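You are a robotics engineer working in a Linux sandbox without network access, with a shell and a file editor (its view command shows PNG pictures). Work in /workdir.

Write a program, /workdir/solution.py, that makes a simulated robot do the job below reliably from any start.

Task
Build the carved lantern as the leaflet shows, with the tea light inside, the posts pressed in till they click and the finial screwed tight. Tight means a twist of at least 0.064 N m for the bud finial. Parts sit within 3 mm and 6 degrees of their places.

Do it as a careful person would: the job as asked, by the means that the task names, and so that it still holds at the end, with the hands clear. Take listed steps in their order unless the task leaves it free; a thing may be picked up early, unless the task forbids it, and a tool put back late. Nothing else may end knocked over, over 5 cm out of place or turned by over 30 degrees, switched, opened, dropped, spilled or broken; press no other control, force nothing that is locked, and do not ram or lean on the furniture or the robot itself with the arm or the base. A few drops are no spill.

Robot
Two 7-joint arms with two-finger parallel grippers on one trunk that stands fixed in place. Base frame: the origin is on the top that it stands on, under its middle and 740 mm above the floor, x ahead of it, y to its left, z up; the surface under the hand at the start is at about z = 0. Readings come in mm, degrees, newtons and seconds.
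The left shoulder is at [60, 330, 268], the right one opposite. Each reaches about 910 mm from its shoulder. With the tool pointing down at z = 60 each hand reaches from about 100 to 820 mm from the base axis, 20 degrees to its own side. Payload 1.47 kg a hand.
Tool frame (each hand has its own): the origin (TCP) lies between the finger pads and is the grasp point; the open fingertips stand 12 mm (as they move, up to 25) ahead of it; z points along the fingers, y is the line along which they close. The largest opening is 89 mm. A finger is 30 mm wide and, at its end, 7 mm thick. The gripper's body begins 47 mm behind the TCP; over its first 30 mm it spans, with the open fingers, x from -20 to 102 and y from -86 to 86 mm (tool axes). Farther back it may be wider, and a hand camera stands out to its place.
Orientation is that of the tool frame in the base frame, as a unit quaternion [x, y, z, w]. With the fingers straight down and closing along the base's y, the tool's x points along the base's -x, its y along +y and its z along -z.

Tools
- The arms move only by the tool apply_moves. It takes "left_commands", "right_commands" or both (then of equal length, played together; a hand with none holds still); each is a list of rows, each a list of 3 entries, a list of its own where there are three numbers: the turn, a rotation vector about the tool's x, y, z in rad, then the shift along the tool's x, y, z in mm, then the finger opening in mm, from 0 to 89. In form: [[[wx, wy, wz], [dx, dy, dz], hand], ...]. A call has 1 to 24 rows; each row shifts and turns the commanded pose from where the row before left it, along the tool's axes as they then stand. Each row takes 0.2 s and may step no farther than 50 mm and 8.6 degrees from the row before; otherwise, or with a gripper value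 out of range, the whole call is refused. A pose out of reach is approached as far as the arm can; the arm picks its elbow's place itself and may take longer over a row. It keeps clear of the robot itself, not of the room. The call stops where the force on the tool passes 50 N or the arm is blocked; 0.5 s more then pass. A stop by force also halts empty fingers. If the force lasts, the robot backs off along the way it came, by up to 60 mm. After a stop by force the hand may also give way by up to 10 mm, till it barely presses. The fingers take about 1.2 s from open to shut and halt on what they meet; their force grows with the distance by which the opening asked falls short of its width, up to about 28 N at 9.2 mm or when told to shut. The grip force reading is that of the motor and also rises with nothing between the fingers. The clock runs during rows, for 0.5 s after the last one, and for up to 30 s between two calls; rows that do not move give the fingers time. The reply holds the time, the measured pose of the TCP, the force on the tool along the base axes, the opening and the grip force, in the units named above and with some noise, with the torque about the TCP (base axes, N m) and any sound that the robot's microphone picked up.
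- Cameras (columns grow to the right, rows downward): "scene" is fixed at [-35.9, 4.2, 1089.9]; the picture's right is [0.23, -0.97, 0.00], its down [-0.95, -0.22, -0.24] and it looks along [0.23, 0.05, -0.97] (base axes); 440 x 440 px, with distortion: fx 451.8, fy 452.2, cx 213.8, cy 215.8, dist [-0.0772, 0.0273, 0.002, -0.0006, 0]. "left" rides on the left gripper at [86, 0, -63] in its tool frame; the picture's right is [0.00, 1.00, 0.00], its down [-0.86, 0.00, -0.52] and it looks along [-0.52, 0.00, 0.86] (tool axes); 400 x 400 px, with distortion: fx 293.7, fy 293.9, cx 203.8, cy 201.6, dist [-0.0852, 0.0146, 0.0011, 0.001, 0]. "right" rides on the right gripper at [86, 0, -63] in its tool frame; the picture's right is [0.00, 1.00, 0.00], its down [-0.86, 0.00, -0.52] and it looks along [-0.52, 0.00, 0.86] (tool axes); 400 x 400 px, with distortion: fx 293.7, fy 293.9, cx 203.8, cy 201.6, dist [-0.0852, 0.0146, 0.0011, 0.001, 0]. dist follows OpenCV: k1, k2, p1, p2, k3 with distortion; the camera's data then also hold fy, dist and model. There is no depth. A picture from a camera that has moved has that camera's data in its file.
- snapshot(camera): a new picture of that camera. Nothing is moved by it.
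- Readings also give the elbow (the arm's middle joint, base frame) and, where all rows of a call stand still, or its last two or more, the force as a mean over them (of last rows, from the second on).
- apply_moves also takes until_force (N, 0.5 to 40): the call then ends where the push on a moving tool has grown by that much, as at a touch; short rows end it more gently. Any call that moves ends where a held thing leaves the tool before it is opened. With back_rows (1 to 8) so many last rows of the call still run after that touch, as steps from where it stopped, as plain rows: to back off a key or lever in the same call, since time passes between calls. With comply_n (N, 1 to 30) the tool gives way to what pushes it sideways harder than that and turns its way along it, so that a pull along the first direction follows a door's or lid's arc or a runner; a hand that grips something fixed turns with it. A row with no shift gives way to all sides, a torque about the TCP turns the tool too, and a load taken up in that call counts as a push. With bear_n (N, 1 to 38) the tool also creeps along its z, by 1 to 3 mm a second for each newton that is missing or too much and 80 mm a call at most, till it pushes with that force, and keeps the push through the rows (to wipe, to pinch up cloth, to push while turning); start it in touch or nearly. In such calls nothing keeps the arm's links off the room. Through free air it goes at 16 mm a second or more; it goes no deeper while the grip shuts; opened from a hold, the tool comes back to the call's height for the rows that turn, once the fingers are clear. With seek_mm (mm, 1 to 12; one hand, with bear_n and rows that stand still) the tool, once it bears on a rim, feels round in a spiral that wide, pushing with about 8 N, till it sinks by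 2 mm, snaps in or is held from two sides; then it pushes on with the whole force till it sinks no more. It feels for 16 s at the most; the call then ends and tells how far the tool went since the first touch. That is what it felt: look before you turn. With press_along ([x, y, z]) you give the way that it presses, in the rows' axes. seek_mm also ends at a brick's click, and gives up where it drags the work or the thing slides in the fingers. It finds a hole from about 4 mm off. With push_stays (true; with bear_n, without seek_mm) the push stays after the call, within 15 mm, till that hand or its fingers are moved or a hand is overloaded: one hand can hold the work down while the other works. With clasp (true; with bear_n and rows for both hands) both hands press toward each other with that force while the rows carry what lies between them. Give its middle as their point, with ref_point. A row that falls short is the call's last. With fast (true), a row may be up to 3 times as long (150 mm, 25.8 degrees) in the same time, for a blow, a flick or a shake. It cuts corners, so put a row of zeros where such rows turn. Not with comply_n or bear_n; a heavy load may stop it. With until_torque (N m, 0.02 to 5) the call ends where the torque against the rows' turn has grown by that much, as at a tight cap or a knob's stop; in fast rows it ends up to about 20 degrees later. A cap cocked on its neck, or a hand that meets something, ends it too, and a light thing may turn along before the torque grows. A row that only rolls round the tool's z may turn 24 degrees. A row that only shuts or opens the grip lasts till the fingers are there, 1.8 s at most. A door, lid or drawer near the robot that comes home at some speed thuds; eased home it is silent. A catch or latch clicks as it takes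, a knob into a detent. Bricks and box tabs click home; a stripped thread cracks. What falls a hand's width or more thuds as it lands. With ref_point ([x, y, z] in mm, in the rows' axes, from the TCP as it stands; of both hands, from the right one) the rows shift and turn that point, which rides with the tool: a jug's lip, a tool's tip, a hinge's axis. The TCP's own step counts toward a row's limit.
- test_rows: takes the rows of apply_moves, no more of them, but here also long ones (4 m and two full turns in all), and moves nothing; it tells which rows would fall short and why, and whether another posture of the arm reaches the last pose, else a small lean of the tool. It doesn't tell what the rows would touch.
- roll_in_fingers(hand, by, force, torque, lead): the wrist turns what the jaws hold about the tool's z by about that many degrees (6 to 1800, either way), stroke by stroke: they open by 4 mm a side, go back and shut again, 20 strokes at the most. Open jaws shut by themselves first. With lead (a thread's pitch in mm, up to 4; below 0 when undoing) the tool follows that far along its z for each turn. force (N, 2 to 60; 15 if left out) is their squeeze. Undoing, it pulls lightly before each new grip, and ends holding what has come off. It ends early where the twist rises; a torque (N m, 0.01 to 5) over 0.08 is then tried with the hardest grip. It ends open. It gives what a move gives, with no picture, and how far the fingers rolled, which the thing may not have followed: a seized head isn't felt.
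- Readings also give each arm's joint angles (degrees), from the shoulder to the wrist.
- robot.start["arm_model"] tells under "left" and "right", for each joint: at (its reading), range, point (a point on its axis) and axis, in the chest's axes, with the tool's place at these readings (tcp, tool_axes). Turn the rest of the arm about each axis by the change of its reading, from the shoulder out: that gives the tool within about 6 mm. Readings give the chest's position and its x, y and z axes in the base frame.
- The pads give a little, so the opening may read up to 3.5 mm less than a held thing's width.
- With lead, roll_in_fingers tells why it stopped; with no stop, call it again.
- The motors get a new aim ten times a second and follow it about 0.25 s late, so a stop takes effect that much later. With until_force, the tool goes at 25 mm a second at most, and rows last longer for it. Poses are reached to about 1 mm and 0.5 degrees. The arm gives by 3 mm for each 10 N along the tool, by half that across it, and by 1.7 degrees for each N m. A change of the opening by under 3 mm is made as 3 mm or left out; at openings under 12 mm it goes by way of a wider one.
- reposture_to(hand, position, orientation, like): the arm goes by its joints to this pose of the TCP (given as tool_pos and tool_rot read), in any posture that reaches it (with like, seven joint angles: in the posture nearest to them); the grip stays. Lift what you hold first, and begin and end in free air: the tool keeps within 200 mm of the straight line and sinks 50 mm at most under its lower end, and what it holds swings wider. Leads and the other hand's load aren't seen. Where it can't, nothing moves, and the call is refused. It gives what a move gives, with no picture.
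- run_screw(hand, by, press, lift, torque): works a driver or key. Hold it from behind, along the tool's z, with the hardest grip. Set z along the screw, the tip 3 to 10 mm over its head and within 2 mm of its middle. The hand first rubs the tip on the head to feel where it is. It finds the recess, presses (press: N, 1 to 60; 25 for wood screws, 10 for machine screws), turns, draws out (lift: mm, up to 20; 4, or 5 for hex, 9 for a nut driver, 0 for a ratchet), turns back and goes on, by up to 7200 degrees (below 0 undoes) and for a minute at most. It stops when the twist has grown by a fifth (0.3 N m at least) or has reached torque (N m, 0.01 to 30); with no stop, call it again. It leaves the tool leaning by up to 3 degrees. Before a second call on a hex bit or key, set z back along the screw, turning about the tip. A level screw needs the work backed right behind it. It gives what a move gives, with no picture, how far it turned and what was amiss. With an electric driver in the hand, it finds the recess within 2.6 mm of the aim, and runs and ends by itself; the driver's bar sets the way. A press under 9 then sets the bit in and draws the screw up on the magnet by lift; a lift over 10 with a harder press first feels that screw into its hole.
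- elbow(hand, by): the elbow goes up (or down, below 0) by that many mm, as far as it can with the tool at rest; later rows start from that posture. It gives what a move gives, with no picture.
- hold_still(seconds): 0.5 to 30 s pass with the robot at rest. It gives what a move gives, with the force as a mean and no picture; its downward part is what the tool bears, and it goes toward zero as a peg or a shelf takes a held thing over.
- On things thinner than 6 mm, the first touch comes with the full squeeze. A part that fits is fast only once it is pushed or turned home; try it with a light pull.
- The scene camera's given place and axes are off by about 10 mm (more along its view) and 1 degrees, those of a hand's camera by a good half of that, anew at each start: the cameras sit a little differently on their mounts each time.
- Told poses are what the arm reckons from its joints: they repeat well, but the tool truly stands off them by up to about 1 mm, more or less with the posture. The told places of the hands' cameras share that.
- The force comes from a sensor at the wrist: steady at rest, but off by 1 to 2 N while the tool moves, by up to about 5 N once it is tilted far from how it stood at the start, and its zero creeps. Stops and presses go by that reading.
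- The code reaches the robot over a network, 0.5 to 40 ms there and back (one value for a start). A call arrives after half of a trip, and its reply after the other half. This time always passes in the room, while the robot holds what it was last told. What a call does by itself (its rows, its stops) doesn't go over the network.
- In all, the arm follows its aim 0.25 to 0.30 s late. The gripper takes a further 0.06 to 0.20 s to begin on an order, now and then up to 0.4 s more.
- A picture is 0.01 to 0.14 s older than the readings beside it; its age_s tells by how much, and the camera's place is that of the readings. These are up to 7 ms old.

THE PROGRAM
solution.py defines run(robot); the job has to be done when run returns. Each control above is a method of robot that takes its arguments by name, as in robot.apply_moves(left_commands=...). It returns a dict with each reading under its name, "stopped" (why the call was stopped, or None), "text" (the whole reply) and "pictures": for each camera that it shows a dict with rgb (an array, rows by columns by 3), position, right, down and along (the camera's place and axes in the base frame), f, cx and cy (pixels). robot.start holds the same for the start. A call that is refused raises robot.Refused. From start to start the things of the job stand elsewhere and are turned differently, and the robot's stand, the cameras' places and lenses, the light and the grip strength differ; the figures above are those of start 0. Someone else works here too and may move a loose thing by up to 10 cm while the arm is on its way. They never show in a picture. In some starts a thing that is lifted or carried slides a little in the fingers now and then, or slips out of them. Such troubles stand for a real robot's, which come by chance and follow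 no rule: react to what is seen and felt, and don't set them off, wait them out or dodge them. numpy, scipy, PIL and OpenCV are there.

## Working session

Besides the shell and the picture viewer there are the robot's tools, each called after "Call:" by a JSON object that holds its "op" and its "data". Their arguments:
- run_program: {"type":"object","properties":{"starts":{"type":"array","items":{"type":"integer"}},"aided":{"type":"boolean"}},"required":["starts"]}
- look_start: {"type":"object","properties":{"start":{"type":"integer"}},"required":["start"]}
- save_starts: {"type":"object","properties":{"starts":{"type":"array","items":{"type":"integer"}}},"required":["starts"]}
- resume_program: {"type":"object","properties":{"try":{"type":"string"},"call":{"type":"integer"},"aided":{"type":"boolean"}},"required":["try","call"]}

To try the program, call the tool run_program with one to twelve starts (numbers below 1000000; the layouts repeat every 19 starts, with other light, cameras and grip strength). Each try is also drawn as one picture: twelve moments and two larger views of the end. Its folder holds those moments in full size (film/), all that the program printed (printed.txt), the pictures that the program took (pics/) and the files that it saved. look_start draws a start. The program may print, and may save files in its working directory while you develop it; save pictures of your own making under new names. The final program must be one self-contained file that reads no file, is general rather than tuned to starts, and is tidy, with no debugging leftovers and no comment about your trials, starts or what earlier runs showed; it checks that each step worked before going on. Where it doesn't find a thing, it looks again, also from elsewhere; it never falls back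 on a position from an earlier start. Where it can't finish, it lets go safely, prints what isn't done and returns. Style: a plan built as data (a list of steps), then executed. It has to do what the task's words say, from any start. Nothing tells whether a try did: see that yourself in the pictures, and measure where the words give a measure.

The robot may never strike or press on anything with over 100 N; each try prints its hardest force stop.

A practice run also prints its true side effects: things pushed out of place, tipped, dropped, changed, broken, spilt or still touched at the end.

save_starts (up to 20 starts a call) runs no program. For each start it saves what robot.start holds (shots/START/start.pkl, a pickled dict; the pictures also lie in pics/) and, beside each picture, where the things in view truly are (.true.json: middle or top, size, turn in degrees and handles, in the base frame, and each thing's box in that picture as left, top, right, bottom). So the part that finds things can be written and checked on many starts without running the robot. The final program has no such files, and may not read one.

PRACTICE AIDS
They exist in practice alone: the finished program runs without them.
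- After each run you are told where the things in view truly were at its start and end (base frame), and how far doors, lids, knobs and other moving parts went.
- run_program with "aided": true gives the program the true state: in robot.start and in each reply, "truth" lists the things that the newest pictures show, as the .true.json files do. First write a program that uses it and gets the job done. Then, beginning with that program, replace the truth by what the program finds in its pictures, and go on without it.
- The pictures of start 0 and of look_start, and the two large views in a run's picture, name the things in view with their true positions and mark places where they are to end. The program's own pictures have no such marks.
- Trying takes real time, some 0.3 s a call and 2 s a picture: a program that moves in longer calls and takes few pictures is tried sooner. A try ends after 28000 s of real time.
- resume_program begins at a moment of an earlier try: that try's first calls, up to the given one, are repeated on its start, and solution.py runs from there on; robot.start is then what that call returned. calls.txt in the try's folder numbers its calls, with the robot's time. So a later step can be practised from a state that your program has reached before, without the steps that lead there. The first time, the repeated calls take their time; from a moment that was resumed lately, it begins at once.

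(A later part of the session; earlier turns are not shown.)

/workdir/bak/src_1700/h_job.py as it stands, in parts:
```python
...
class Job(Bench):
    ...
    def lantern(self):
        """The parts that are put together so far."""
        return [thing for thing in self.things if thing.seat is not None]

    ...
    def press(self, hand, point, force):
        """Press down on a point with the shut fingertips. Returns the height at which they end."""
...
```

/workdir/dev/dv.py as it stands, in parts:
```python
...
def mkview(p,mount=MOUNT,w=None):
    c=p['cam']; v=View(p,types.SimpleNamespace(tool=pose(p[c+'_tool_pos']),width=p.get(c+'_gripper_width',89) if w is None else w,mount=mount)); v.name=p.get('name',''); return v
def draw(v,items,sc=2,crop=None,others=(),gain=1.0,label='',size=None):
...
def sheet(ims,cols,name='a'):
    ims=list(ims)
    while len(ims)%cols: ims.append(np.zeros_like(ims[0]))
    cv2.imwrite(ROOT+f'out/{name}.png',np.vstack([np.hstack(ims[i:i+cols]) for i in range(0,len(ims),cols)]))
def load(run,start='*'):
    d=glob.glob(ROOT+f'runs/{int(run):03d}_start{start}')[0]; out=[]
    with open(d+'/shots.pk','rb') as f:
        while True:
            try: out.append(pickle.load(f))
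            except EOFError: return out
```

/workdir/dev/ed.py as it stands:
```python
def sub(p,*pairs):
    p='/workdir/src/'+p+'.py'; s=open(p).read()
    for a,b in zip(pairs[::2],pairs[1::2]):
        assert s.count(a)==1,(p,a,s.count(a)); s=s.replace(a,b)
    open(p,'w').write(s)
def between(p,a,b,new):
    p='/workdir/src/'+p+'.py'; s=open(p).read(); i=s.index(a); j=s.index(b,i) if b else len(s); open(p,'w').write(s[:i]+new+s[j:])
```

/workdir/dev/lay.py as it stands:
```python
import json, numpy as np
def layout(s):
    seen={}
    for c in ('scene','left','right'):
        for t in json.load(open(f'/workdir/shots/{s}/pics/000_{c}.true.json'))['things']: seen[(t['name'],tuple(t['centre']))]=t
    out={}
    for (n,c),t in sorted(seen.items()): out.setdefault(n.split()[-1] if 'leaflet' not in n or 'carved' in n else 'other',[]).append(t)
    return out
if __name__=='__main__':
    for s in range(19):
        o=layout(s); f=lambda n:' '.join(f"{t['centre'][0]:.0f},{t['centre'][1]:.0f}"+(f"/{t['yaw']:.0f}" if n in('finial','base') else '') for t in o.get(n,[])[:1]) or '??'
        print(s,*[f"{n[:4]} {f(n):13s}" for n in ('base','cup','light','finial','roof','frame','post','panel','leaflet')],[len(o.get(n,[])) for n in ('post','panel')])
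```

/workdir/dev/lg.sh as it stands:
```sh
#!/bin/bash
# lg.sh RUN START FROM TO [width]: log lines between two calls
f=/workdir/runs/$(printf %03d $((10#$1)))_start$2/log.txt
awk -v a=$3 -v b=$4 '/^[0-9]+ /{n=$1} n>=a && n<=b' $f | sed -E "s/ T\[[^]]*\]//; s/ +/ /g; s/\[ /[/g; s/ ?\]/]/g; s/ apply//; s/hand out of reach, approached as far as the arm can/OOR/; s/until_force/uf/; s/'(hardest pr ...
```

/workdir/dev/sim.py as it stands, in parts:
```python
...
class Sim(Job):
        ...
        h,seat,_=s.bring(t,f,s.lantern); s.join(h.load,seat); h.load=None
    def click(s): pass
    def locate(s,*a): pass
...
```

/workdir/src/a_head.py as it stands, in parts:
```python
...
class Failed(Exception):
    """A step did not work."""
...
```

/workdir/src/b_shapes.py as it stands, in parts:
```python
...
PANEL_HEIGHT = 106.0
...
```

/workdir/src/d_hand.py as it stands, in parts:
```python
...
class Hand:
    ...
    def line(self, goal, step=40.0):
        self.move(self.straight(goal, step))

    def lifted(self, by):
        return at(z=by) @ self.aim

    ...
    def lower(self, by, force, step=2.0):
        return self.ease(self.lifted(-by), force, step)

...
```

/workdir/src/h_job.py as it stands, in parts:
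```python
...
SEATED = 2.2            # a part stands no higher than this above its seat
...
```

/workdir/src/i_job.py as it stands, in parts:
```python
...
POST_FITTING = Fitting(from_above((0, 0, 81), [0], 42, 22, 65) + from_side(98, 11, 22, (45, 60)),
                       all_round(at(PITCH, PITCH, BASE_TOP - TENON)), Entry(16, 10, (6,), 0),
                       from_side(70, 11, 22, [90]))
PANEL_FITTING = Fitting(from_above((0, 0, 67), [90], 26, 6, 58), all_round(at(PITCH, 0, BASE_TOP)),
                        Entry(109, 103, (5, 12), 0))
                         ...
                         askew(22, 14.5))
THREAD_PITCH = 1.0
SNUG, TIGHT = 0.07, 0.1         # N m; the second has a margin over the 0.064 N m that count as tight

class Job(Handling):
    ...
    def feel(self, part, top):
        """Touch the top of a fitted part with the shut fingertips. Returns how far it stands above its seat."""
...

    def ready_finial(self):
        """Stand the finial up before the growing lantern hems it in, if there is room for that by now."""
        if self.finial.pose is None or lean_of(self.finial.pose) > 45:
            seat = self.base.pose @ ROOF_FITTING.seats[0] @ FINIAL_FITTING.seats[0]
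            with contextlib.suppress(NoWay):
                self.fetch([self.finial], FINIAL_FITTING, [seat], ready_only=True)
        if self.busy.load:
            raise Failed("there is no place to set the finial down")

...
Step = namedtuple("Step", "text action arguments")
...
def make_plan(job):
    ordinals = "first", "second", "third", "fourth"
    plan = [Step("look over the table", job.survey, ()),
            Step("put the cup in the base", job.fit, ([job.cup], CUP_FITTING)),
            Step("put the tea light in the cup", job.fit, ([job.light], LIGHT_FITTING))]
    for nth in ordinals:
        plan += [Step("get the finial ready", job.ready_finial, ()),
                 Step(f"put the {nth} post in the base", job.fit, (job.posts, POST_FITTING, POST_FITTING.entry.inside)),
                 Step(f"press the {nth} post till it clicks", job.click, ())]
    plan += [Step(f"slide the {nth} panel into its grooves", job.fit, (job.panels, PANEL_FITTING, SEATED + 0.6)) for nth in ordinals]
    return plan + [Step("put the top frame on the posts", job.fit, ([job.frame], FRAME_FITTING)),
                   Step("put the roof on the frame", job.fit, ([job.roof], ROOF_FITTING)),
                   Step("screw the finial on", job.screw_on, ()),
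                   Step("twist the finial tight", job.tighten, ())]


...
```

```bash
cd /workdir/dev; ./lg.sh 30 64 398 448 190
```

```text
398 r [198.7 17.5 118.1] y-92.9 [-0.07 -0.25] F[-0.5, 0.1, 0.4] w6.0 g27.2 J[58 -8 10 146 2 43 -20] el565 {'uf': 5} ['TOUCH']
399 r [198.8 17.5 118.] y-92.9 [-0.07 -0.25] F[0.1, 0.6, -0.3] w22.1 g0.1 J[58 -8 10 146 2 43 -20] el565 
400 r [199.3 17.5 176.3] y-92.9 [0. -0.16] F[0.5, 0.2, -0.5] w22.1 g0.1 J[58 -15 10 141 3 54 -21] el565 
401 snap right # 65
rise panel follow [-0.02 0.57 1.95 0. 0. 0.03] 0.92 48 | [-0.14 -0. 5.86 0. 0. 0.13] 0.94 51 
RISE panel 1.95
402 r [199.2 17.5 176.] y-92.9 [-0.07 -0.25] F[0.3, -0.1, -0.5] w22.1 g0.1 J[58 -15 10 141 3 54 -21] el565 
== state 402 next 16
===== 16 slide the second panel into its grooves
plan panel right 0.9 [30. -4. -0. 146. 0. 38. -60.] [59. -12. -0. 150. 2. 42. 60.]
403 r [386.9 -140. 195.2] y-90.2 [0. -0.16] F[0.0, 0.1, -0.4] w26.0 g0.0 J[42 -16 -12 138 -4 57 -56] el564 
404 r [387.1 -139.5 154.1] y-89.8 [-0.24 -0.08] F[0.3, 0.2, -0.4] w26.0 g0.1 J[42 -12 -12 142 -3 50 -58] el565 
405 snap right # 66
sight panel follow [-0.19 0.12 -0. 0. 0. 0.3] 0.97 101 | [-0.14 0.16 0.01 0. 0. 0.41] 0.97 101 
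406 r [386.6 -139.9 146.3] y-89.7 [-0.08 -0.08] F[-0.1, 0.1, -0.3] w26.0 g0.0 J[42 -11 -12 143 -3 48 -58] el565 
407 r [387. -139.5 95.4] y-89.7 [-0.24 -0.08] F[0.1, -0.4, -0.5] w26.0 g0.0 J[42 -4 -12 146 -1 38 -59] el564 {'uf': 5} 
408 snap right # 67
sight panel follow [0.16 0.32 -0.02 0. 0. -0.01] 0.98 84 | [0.17 1.12 -0.02 0. 0. -0.01] 1.0 86 
409 r [387. -139.5 95.3] y-89.7 [-0.24 -0.08] F[0.1, -0.2, -0.4] w6.0 g27.4 J[42 -4 -12 146 -2 38 -59] el564 
410 r [387.4 -140.6 120.7] y-89.7 [-0.24 -0.08] F[0.3, -0.1, -0.7] w6.0 g26.9 J[42 -8 -12 145 -2 43 -58] el565 
411 r [344.6 -94. 277.8] y-120.9 [0.2 -0.11] F[0.3, -0.1, -1.0] w6.0 g27.7 J[42 -21 -2 130 -1 71 -19] el560 
412 r [242.2 -29.1 277.9] y177.3 [-0. 0.11] F[0.1, -0.1, -0.7] w6.0 g27.2 J[38 -26 17 132 8 73 54] el553 
413 r [242.4 -28.5 268.4] y177.3 [-0. 0.11] F[0.2, 0.0, -0.3] w6.0 g26.9 J[38 -26 17 134 8 71 54] el554 
414 snap right # 68
load follow [0.14 0.12 -0.02 0.02 0.04 0.04] 0.82 68 | [0.99 0.08 1.08 -0.01 0.64 0.06] 0.95 78 SHIFT
sight base follow [-0.15 -0.78 -0.01 0. 0. 0.23] 0.76 756 | [-0.03 -1.04 0.01 0. 0. 0.36] 0.78 770 
415 r [242.1 -29.1 234.9] y177.4 [0.13 -0.68] F[0.2, 0.1, -0.8] w6.0 g27.3 J[38 -24 18 138 8 66 54] el556 {'uf': 4} 
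416 snap right # 69
load follow [-0.03 0.03 -0.05 0.01 -0.05 -0.] 0.98 81 | [0.56 0.05 -1.2 0.04 -0.29 -0.] 0.99 81 
sight base follow [0.05 -0.33 -0.01 0. 0. 0.08] 0.77 769 | [0.12 -0.42 0. 0. 0. 0.14] 0.77 768 
417 r [242.2 -29. 235.2] y177.4 [0.02 -0.69] F[0.2, 0.1, -0.8] w6.0 g26.9 J[38 -24 18 138 8 66 54] el556 
offer (0, 0)
418 r [242.4 -29. 230.2] y177.4 [0.02 -0.69] F[0.1, 0.3, -0.4] w6.0 g27.0 J[38 -24 18 139 8 65 54] el556 {'uf': 4} 
419 r [242.2 -29.3 218.4] y177.4 [0.02 -0.69] F[-0.2, 0.4, -0.7] w6.0 g26.8 J[38 -23 18 140 9 63 54] el557 {'uf': 3} 
420 r [241.5 -29.7 146.3] y177.4 [0.01 -0.57] F[1.7, 0.3, -0.1] w6.0 g27.1 J[38 -17 20 148 8 49 55] el563 {'uf': 5} 
421 r [241.3 -29.2 117.8] y177.4 [0.01 -0.46] F[0.9, -0.2, 0.3] w6.0 g27.0 J[38 -13 22 150 8 43 55] el564 {'uf': 5} ['TOUCH']
422 r [241. -29.4 117.5] y177.4 [0.01 -0.46] F[0.6, 0.0, -0.4] w22.1 g0.1 J[38 -13 22 150 8 43 55] el564 
423 r [241.3 -29.5 175.9] y177.4 [0.13 -0.57] F[-0.4, 0.0, -0.3] w22.1 g0.1 J[38 -20 20 145 9 55 54] el560 
424 snap right # 70
rise panel follow [0.14 -0.12 -0.28 0. 0. 0.1] 0.71 36 | [0.19 -0.1 2.84 0. 0. 0.11] 0.89 48 SHIFT
RISE panel 2.83
! c424 s16 slide the second panel: the panel is not seated
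plan panel left 1.71 [62. -3. 0. 140. -2. 43. 63.] [55. -18. 0. 155. -1. 43. 54.]
425 r [338.1 -86.5 329.9] y165.6 [-0.11 -0.94] F[0.3, 0.2, -0.3] w22.1 g0.0 J[29 -21 10 121 4 81 51] el560 
426 r [461.4 -287.4 329.] y142.2 [-0.1 -0.76] F[0.1, 0.3, -0.6] w22.1 g0.0 J[13 -14 -6 115 -1 80 45] el565 
427 r [443.6 -543.6 330.8] y118.2 [-0.12 -0.47] F[0.1, 0.3, -0.5] w22.1 g0.1 J[-3 -8 -24 108 -3 80 35] el565 
428 r [265.8 -756.6 331.3] y94.5 [0.08 -0.08] F[0.4, 0.2, -0.7] w22.1 g0.1 J[-21 -1 -43 101 -1 80 22] el562 
429 r [-21.8 -832.5 330.7] y71.0 [0.09 -0.07] F[0.0, -0.2, -0.4] w22.1 g0.0 J[-43 12 -63 92 11 82 2] el549 
430 r [-286.5 -743. 329.8] y50.1 [-0.06 0.15] F[0.3, 0.1, -0.8] w22.1 g0.2 J[-78 23 -66 84 21 86 -14] el529 
431 r [-286.7 -742.9 329.9] y49.8 [0.05 0.1] F[0.0, -0.2, -0.4] w22.1 g0.0 J[-79 23 -66 84 21 86 -14] el528 
432 r [-286.7 -742.9 329.9] y49.8 [0.05 0.1] F[0.1, 0.1, -0.6] w22.1 g0.1 J[-79 23 -66 84 21 86 -14] el528 
433 repos r [-287.2 -743.6 329.8] y49.9 [-0.01 0.26] F[0.2, -0.2, -0.6] w22.1 g0.1 J[-132 12 3 85 -1 82 0] el543 {like: [-129.50, 12.49, 0.0, 84.65, 0.43, 82.84, -2.99]} 
434 l [-23.8 841.5 325.8] y-71.0 [0.04 -0.25] F[-0.6, -1.1, 0.0] w26.0 g0.0 J[-105 8 6 91 -1 81 10] el551 
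435 l [274.2 774.6 321.5] y-94.9 [-0.01 0.16] F[-0.4, -0.2, 0.1] w26.0 g0.1 J[-82 3 18 99 -1 79 21] el558 
436 l [468.5 559.4 316.8] y-119.5 [0.06 0.1] F[0.1, -0.1, 0.1] w26.0 g0.0 J[-62 -3 31 105 2 77 30] el563 
437 l [498.5 283.8 310.4] y-143.4 [0.11 0.33] F[-0.1, -0.3, 0.2] w26.0 g0.0 J[-48 -12 49 112 10 76 35] el562 
438 l [375.4 55.3 304.9] y-167.5 [0.13 0.1] F[0.1, -0.5, 0.3] w26.0 g0.0 J[-29 -26 58 116 22 79 34] el543 
439 l [242.7 -28.7 300.7] y177.3 [0.23 0.12] F[-0.3, -0.6, 0.3] w26.0 g0.1 J[-13 -36 58 119 31 83 33] el520 
440 elbow l [242.9 -28.7 300.6] y177.4 [0.34 0.12] F[-0.4, -0.2, 0.5] w26.0 g0.0 J[16 -20 40 120 14 76 48] el557 {'by': 300} ['left OOR: row 1']
441 l [242.7 -29.3 178.7] y177.4 [-0.11 -0.23] F[0.0, -0.5, 0.3] w26.0 g0.1 J[16 -13 46 135 12 55 51] el562 
442 snap left # 71
sight panel follow [0.05 -0.94 -0.02 0. 0. -0.14] 0.97 34 | [0.09 -0.96 0. 0. 0. -0.21] 0.94 33 
443 l [242.8 -29.8 171.] y177.4 [0. -0.11] F[-0.1, -0.2, 0.4] w26.0 g0.0 J[16 -12 46 136 11 53 52] el562 
444 l [243.3 -29.9 120.8] y177.4 [0.01 -0.23] F[-0.2, -0.2, 0.1] w26.0 g0.0 J[14 -5 49 140 5 44 56] el563 {'uf': 5} 
445 snap left # 72
sight panel follow [-0. -0.07 -0. 0. 0. -0.08] 0.81 13 | [-0. -0.07 -0. 0. 0. -0.1] 0.88 14 SHIFT
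446 l [242.8 -30. 179.2] y177.4 [0. -0.11] F[-0.1, -0.3, 0.2] w26.0 g0.1 J[16 -13 46 135 11 55 51] el562 
! c446 s16 slide the second panel: the panel is not where it was
447 l [350.4 31.8 330.8] y-170.9 [-0.2 0.36] F[-0.4, -0.2, 0.0] w26.0 g0.0 J[9 -15 32 113 8 80 48] el563 
448 l [493.2 250.3 330.3] y-146.4 [0.22 -0.07] F[0.2, -0.3, 0.0] w26.0 g0.1 J[-6 -8 15 108 2 79 42] el565 
```

```bash
cd /workdir/dev; python3 - <<'EOF'
from dv import *
S=load(30,58)
for i in range(96,102):
    p=S[i]; print(i,p['name'],[ (t['centre'],t['yaw'],t['tilt'],t['foot_top_z']) for t in p['truth'] if 'roof' in t['name']])
sheet([draw(mkview(S[i],S[i]['mount']),[],sc=1.3) for i in range(96,102)],3)
EOF
```

```text
96 c581 s20 put the roof on the fr [([272.0, 155.0, 125.0], -53.0, 70, [19.0, 230.0])]
97 c598 s20 put the roof on the fr [([222.0, 193.0, 36.0], 92.0, 156, [-39.0, 111.0])]
98 c603 s20 put the roof on the fr [([222.0, 193.0, 36.0], 92.0, 156, [-39.0, 111.0])]
99 c608 s20 put the roof on the fr [([222.0, 193.0, 36.0], 92.0, 156, [-39.0, 111.0])]
100 c611 s20 put the roof on the fr [([222.0, 193.0, 36.0], 92.0, 156, [-39.0, 111.0])]
101 c615 s20 put the roof on the fr [([222.0, 193.0, 36.0], 92.0, 156, [-39.0, 111.0])]
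```

View /workdir/out/a.png

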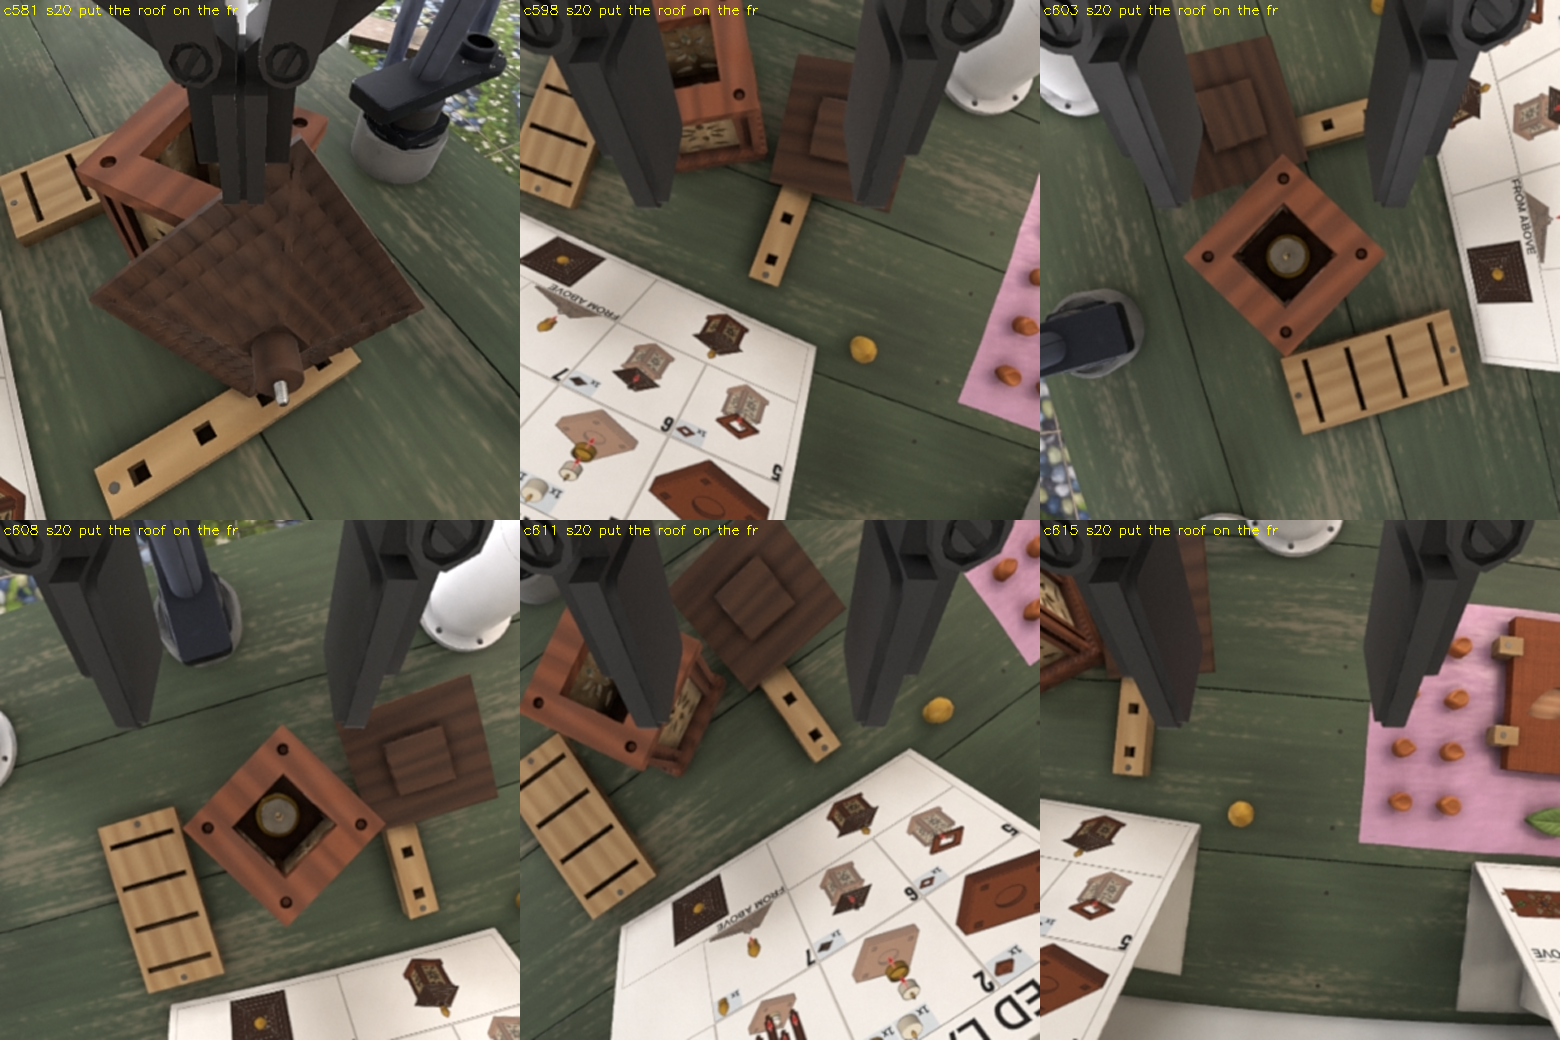

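```bash
cd /workdir/dev; for r in 26 29; do python3 st.py $r | sed -E 's/\| lowfit.*//' | cut -c1-300; done; grep -h "slipped" ../runs/0{2,3}*/printed.txt | sort | uniq | cut -c1-120; grep -l slipped ../runs/0{2,3}*/printed.txt
```

```text
026_start13 slides s3c221[-4.5  2.2  0. ]@0.79 s17c422[-1.6  3.9  1.5]@0.99 
026_start14 slides s16c382[ 4.3 20.6 -6.3]@0.66 s17c407[0.3 3.  0. ]@0.89 
026_start15 slides s4c205[-0.3  3.   0.1]@0.77 s10c268[ 0.4  3.6 -0.1]@0.69 s13c299[ 0.4 15.9  0.2]@0.72 s15c328[ 4.3  5.4 -2.7]@0.77 s17c376[ 3.3 -1.2 -0.8]@0.99 s18c401[ 4.1 -1.7 -0.7]@0.94 
026_start17 slides s18c429[-0.4  1.7  0.8]@0.97 
026_start18 slides s15c321[ 2.2 -1.  -0.3]@0.96 s16c344[ 2.1 -1.2 -0.1]@0.96 s17c368[ 1.8 -0.5  0.1]@0.96 s18c394[ 3.8 -2.4 -0.8]@0.94 
026_start19 slides s3c331[-2.1 -2.   0. ]@0.46 
026_start20 slides s3c193[-0.7  1.9  0. ]@0.42 
026_start21 slides s3c193[ 3.   2.1 -0. ]@0.73 s13c303[ 0.6 29.1 -2.6]@0.87 s16c363[0.7 6.6 0.3]@0.98 
026_start23 slides s13c292[-0.   2.6 -0.1]@0.8 s20c540[1.6 4.2 0.1]@0.81 
026_start28 slides 
026_start35 slides s2c144[-2.5  1.7  0. ]@0.58 s16c352[ 1.7  5.3 -0.5]@0.96 s17c377[ 2.8 -1.5  0.5]@0.99 s18c402[ 3.7 -2.3 -0.5]@0.96 s20c459[ 1.5 -0.3 -2.2]@0.81 
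026_start41 slides s16c396[ 1.6 -0.3 -0.1]@0.96 s18c442[1.6 0.2 0.6]@0.9 
029_start24 slides s3c226[-5.   6.9  0. ]@0.67 
029_start25 slides s10c316[ 0.5 14.3 -0.9]@0.8 s15c373[1.2 3.9 0. ]@0.95 s16c410[ 2.2 -0.7  0.2]@0.9 s18c473[ 2.6 -0.6 -0.2]@0.94 
029_start27 slides s16c361[-0.6  2.1  1.3]@0.97 
029_start29 slides s1c140[ 2.  -0.5  0. ]@0.58 s16c445[ 1.7 -0.7  0.2]@0.95 s17c469[0.8 3.2 0.9]@0.87 s19c585[-5.9 -5.8 17.5]@0.44 s19c588[ 3.  20.  15.6]@0.91 
029_start30 slides 
029_start31 slides s15c360[-5.5 13.5  3.3]@0.91 s15c366[-1.1  7.1  0.4]@0.81 
029_start38 slides s3c187[-1.4 -2.2  0. ]@0.54 
029_start39 slides s15c420[ 2.8 -1.9  0.1]@0.97 
029_start42 slides 
029_start45 slides s15c399[ 1.6 -0.7  0. ]@0.99 s18c489[0.  1.6 0.9]@0.99 
029_start47 slides 
029_start54 slides s15c411[ 1.9 10.8 -1. ]@0.96 s20c536[  5.    1.2 -18.4]@0.53 s20c539[3.7 2.  6.5]@0.45 s20c551[ 4.9  2.7 -9. ]@0.88 
! c158 s1 put the cup in the bas: the cup slipped out of the fingers
! c202 s3 get the finial ready: the finial slipped out of the fingers
! c220 s3 get the finial ready: the finial slipped out of the fingers
! c453 s20 put the roof on the fr: the roof slipped out of the fingers
! c532 s19 put the top frame on t: the top frame slipped out of the fingers
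! c580 s20 put the roof on the fr: the roof slipped out of the fingers
! c680 s20 put the roof on the fr: the roof slipped out of the fingers
! c691 s21 screw the finial on: the finial slipped out of the fingers
../runs/021_start7/printed.txt
../runs/021_start9/printed.txt
../runs/026_start15/printed.txt
../runs/029_start25/printed.txt
../runs/029_start29/printed.txt
../runs/029_start54/printed.txt
../runs/030_start58/printed.txt
```

```bash
cd /workdir/dev; for s in 57 60 66; do grep -h "^touch" ../runs/030_start$s/log.txt | awk '{printf "%.1f ", $2}'; grep -h "^twist" ../runs/030_start$s/log.txt; done; python3 - <<'EOF'
from ed import *
sub('i_job','''    def ready_finial(self):
''','''    def press(self):
        """Feel whether the newest panel stands on the base, and push it down if it doesn't."""
        hand = self.busy
        for force in (6, 12, 18, 18):
            left = self.feel(self.lantern[-1], PANEL_HEIGHT)
            if left > SEATED:
                hand.lower(16, force, 1.0)
            hand.line(hand.lifted(25), 8)
            if left <= SEATED:
                return
        raise Failed("the panel does not go right down")

    def ready_finial(self):
''',
'''    plan += [Step(f"slide the {nth} panel into its grooves", job.fit, (job.panels, PANEL_FITTING, SEATED + 0.6)) for nth in ordinals]
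''','''    for nth in ordinals:
        plan += [Step(f"slide the {nth} panel into its grooves", job.fit, (job.panels, PANEL_FITTING, PRESSABLE)),
                 Step(f"see that the {nth} panel is right down", job.press, ())]
''',
'''(job.posts, POST_FITTING, POST_FITTING.entry.inside)''','''(job.posts, POST_FITTING, PRESSABLE)''',
'''THREAD_PITCH = 1.0
''','''PRESSABLE = 10.0                # a post or a panel that stands no higher than this above its seat is pushed home
THREAD_PITCH = 1.0
''')
EOF
sed -i 's/    def click(s): pass/    def click(s): pass\n    def press(s): pass/' sim.py; ./lg.sh 30 57 545 570 170; ./lg.sh 30 66 175 197 170;  ./lg.sh 30 61 200 210 170
```

```text
0.7 1.1 0.7 1.0 -0.0 twist 0.1 -0.01
0.4 0.9 0.6 0.3 -0.2 twist 0.11 0.01
1.0 1.2 1.2 1.3 0.4 twist 0.1 0.0
545 l [227.7 466.1 73.9] y-156.7 [0.18 -15.06] F[-0.8, 1.8, -0.2] w23.6 g28.1 J[-33 -22 -4 165 -6 52 -9] el559 
546 l [228.1 466.4 99.] y-156.7 [0.18 -15.06] F[-0.6, 1.1, -2.8] w23.6 g28.5 J[-33 -27 -4 164 -6 58 -9] el553 
547 l [266.6 316.5 260.7] y-177.5 [-0.1 -14.94] F[-0.4, 1.4, -2.5] w23.6 g28.1 J[-18 -43 16 144 9 93 -6] el516 
548 l [129.4 158.2 265.5] y150.9 [0.24 -15.13] F[-0.8, 1.7, -2.6] w23.6 g28.5 J[8 -61 31 146 26 106 -4] el450 
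549 elbow l [129.4 158.4 265.4] y150.9 [0.28 -15.25] F[-0.6, 1.6, -2.8] w23.6 g28.4 J[39 -50 13 148 15 97 17] el494 {'by': 300} ['left OOR: row 1']
550 l [129.4 158.3 265.6] y150.9 [0.28 -15.25] F[-0.7, 1.5, -2.6] w23.6 g28.1 J[38 -50 13 148 15 97 16] el494 
551 snap left # 91
load follow [0.01 -0.05 0.09 0.05 -0.01 -0.07] 0.81 140 | [0.01 -0.05 0.13 0.05 -0.02 -0.07] 0.83 142 
sight base follow [-0.04 -0.47 0.05 0. 0. -0.06] 0.92 56 | [-0.04 -0.51 0.07 0. 0. -0.07] 0.92 56 
552 l [188.7 123.9 247.5] y150.9 [0.05 -14.83] F[-0.7, 1.4, -2.6] w23.6 g27.6 J[35 -36 14 143 12 87 14] el536 
offer (0, 0)
553 l [188.4 124.4 224.2] y150.9 [-0.06 -14.85] F[-0.6, 1.4, -2.6] w23.6 g28.0 J[35 -35 15 146 13 83 14] el537 {'uf': 4} 
554 l [188.1 124.5 220.3] y151.0 [-0.08 -14.86] F[-1.2, 1.5, -2.9] w23.6 g27.6 J[35 -35 15 147 13 82 14] el537 {'uf': 3} ['TOUCH']
555 snap left # 92
load follow [0.06 -0.05 -0.01 0.03 0.01 -0.02] 0.79 136 | [0.14 -0.05 -0.04 0.02 -0.03 -0.03] 0.78 135 
556 l [188.4 124.2 220.3] y150.9 [-0.04 -14.96] F[-2.2, 3.0, 2.3] w23.6 g27.9 J[35 -35 15 147 13 82 14] el537 {'bear_n': 5, 'press_along': [0.25, -0.00, 0.96]} 
557 l [187.5 125. 214.1] y150.8 [0.06 -14.35] F[-0.8, 1.6, -1.5] w23.6 g28.0 J[35 -36 15 148 13 81 14] el536 {'bear_n': 5, 'press_along': [0.25, -0.00, 0.96], 'seek_mm': 
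558 l [187.7 124.6 214.1] y150.8 [0.17 -14.32] F[-0.6, 1.6, -2.7] w23.6 g27.5 J[35 -36 15 148 13 81 14] el536 {'uf': 8} ['TOUCH']
559 l [187.8 124.6 214.1] y150.8 [0.17 -14.32] F[-0.5, 1.4, -0.3] w39.1 g0.1 J[35 -36 15 148 13 81 14] el536 
560 l [201.1 118. 272.3] y150.8 [0.28 -14.3] F[-0.8, 1.6, -0.4] w39.1 g0.0 J[34 -34 13 138 11 90 14] el540 
561 snap left # 93
rise roof follow [0.02 0.08 -0.69 0. 0. -0.01] 0.77 171 | [0.19 0.23 -0.97 0. 0. -0.] 0.83 184 SHIFT
RISE roof -0.97
562 l [200.9 117.8 272.1] y150.8 [0.17 -14.32] F[-0.6, 1.5, -0.3] w39.1 g0.1 J[34 -34 13 138 11 90 14] el540 
== state 562 next 21
===== 21 screw the finial on
plan finial left 1.81 [-11. 0. -0. 157. -2. 23. 6.] [59. -50. 0. 155. -0. 75. -0.]
563 l [366.5 278.2 268.7] y-178.4 [0.05 -4.36] F[-0.8, 1.0, -0.2] w55.2 g0.1 J[14 -29 -4 137 -1 77 12] el549 
564 l [389.2 390.6 268.2] y-164.8 [0.03 0.23] F[-0.5, 1.2, -0.2] w55.2 g0.0 J[5 -29 -13 137 -6 72 11] el549 
565 l [389.6 390. 87.5] y-164.9 [-0.1 0.13] F[-0.4, 1.1, 0.1] w55.2 g0.1 J[5 -12 -16 155 -6 36 9] el565 
566 snap left # 94
sight finial follow [-0.12 -0.08 0.01 0. 0. 0.] 0.13 9 | [6.06 3.01 0.01 0. 0. 0.] 0.25 17 
! c566 s21 screw the finial on: the finial is not where it was
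567 l [392.9 398.4 335.6] y-158.0 [0.16 3.82] F[-0.8, 1.0, 0.1] w55.2 g0.1 J[3 -31 -11 128 -7 79 17] el546 
568 l [411.1 460.2 369.7] y-107.6 [0.16 31.06] F[-1.2, 1.3, -0.3] w55.2 g0.0 J[-15 -33 8 131 -25 69 71] el542 
569 l [411. 460.2 370.7] y-107.9 [0.16 31.16] F[-1.2, 1.5, -0.5] w55.2 g0.2 J[-15 -33 8 131 -25 69 71] el542 
570 snap left # 95
175 l [298.2 59.7 81.] y134.7 [-0. -0.] F[-0.7, 0.5, -0.3] w37.2 g27.8 J[27 -6 22 150 4 35 0] el564 {'uf': 4} 
176 snap left # 32
load follow [0.06 0.05 -0.11 0. -0. 0.] 0.69 59 | [0.35 0.03 -0.41 0. -0. 0.] 0.69 59 
sight base follow [-0.13 -0.18 -0.01 0. 0. 0.04] 0.8 186 | [-0.14 -0.18 -0.01 0. 0. 0.05] 0.8 186 
177 l [298.4 59.9 81.1] y134.7 [0.11 0.04] F[-0.6, 0.3, -0.1] w37.2 g27.6 J[27 -6 22 150 4 35 0] el564 
offer (0, 0)
178 l [297.9 59.4 76.4] y134.7 [0.11 0.04] F[-0.6, 0.3, -0.2] w37.2 g28.0 J[27 -5 22 151 3 34 1] el564 {'uf': 4} 
179 l [298.4 59. 66.4] y134.7 [0.11 0.04] F[-0.3, 0.3, 0.4] w37.2 g28.0 J[27 -3 22 151 2 32 2] el563 {'uf': 3} ['TOUCH']
180 snap left # 33
load follow [0.06 0.01 -0.01 -0. -0. -0.] 0.59 50 | [0.41 -0.02 -0.32 -0. -0. -0.] 0.65 55 SHIFT
181 l [298.6 58.9 66.4] y134.7 [-0. -0.] F[-0.8, 0.4, 0.5] w37.2 g28.1 J[27 -3 22 151 2 32 2] el563 {'uf': 4} ['TOUCH']
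182 l [298.6 58.9 66.3] y134.7 [-0. -0.] F[-0.6, 0.1, -0.3] w54.0 g0.0 J[27 -3 22 151 2 32 2] el563 
183 l [297.9 59.1 126.4] y134.4 [0.15 -0.06] F[-0.6, 0.1, -0.2] w54.0 g0.0 J[28 -13 21 148 7 44 -2] el565 
184 snap left # 34
rise tea light follow [-0.07 -0.16 0.05 0. 0. -0.] 0.86 65 | [-0.08 -0.16 0.08 0. 0. -0.] 0.86 65 
RISE tea light 0.04
185 l [298. 59.1 126.4] y134.4 [0.15 -0.06] F[-0.4, 0.3, 0.0] w54.0 g0.0 J[28 -13 21 148 7 44 -2] el565 
== state 185 next 3
===== 3 get the finial ready
plan finial left 22.5 [76. 25. -0. 120. -7. 70. -6.] [-3. 21. -0. 128. 53. 47. -135.]
186 l [189.3 -25.8 193.9] y98.8 [-0.25 -30.91] F[-0.8, 0.1, 0.0] w45.2 g0.0 J[41 12 34 110 -9 92 -2] el546 
187 l [168.3 -35.8 193.3] y93.3 [0.03 -36.] F[-1.0, 0.5, 0.3] w45.2 g0.1 J[45 18 36 104 -12 98 -1] el534 
188 l [168.8 -35.8 329.7] y93.4 [0.08 -35.95] F[-0.8, 0.4, -0.1] w45.2 g0.1 J[46 14 37 86 -11 119 -4] el541 
189 repos l [168.2 -34.7 330.3] y93.0 [0.21 -36.08] F[-0.5, 0.3, -0.1] w45.2 g0.0 J[74 12 4 86 -7 118 -10] el544 {like: [77.32, 11.84, -0.0, 86.01, -5.53, 117.63, -9.0]} 
190 l [168.8 -36.7 75.1] y93.2 [-0.08 -36.] F[-0.4, -0.1, 0.3] w45.2 g0.0 J[74 25 3 112 -7 80 -6] el512 
191 snap left # 35
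sight finial follow [0.38 -0.17 -0.08 0. 0. -0.] 0.15 9 | [1.57 -3.47 -0.01 0. 0. 6.23] 0.34 21 SHIFT
192 l [173.1 -33.8 68.2] y99.3 [-0.1 -35.86] F[-0.6, 0.2, 0.0] w45.2 g0.0 J[73 25 2 112 -4 79 -3] el510 
193 l [169. -6.6 30.8] y99.3 [-0.1 -35.86] F[-0.8, 0.0, 0.0] w45.2 g0.1 J[72 26 2 119 -5 71 -3] el510 {'uf': 5} 
194 snap left # 36
sight finial follow [0.45 0.07 -0.1 0. 0. 0.] 0.1 5 | [-5.5 -0.01 0.03 0. 0. -7.69] 0.23 12 
195 l [174.1 -38.1 75.] y99.3 [-0.02 -35.79] F[-0.6, 0.4, 0.3] w45.2 g0.0 J[72 25 3 110 -5 80 -3] el510 
! c195 s3 get the finial ready: the finial is not where it was
196 l [179.5 -35.5 334.] y105.7 [-0.31 -30.49] F[-0.6, 0.3, -0.1] w45.2 g0.0 J[69 8 5 89 -2 114 -1] el550 
197 l [216.7 -10.8 361.9] y152.6 [0.14 13.99] F[-0.7, 0.2, 0.0] w45.2 g0.0 J[64 -29 5 125 -7 73 43] el550 
200 snap left # 38
sight finial follow [-0.01 -0.24 0.07 0. 0. 0.] 0.7 53 | [-0.09 -0.36 0.02 0. 0. 0.] 0.68 52 
plan finial left 0.9 [14. 6. -0. 150. -1. 25. 30.] [52. -11. 0. 127. -1. 63. -3.]
201 l [438.9 272.8 79.5] y-120.1 [-0.05 -36.01] F[1.1, 0.2, -0.6] w45.1 g0.1 J[-23 14 17 129 28 63 36] el539 
== state 201 next 4
===== 4 put the first post in the base
plan post left 0.52 [31. -18. 0. 156. -1. 42. 33.] [57. -12. 0. 150. -1. 42. -15.]
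202 l [385.7 202.2 193.6] y-153.4 [-0.13 -16.03] F[1.1, 1.2, -0.6] w42.2 g0.1 J[-12 -13 26 133 16 72 32] el564 
203 l [334.5 160.2 194.4] y-179.7 [0. 0.23] F[-0.1, 0.2, 0.2] w42.2 g0.0 J[-2 -32 31 148 18 61 17] el541 
204 l [334.6 159.9 177.6] y-179.7 [0.11 -0.23] F[0.1, 0.5, 0.1] w42.2 g0.1 J[-2 -30 32 149 18 58 17] el544 
205 snap left # 39
sight post follow [0.23 -0.09 -0.01 0. 0. 0.04] 0.89 117 | [0.27 -0.12 0.01 0. 0. 0.34] 0.88 115 
206 l [333.8 160. 170.] y-179.7 [0.11 -0.23] F[0.0, 0.3, 0.3] w42.2 g0.0 J[-2 -29 32 150 18 57 17] el545 
207 l [334.1 159.7 112.1] y-179.7 [0.11 -0.23] F[-0.1, 0.2, 0.3] w42.2 g0.0 J[-3 -21 36 155 18 44 18] el557 {'uf': 5} 
208 snap left # 40
sight post follow [0. -0.23 -0.03 0. 0. -0.01] 0.72 13 | [-0.06 0.02 -0. 0. 0. -1.56] 0.86 12 SHIFT
209 l [334.5 160.2 177.4] y-179.5 [0.23 -0.] F[-0.3, 0.2, -0.3] w42.2 g0.1 J[-1 -30 31 150 18 58 17] el544 
! c209 s4 put the first post in : the post is not where it was
plan post left 0.52 [27. -9. 0. 147. -2. 41. 30.] [57. -12. 0. 150. -1. 42. -15.]
210 l [386.7 160.6 189.3] y-179.7 [0.23 -0.12] F[-0.2, 0.5, 0.0] w42.2 g0.1 J[-6 -20 31 141 12 57 18] el559 
```

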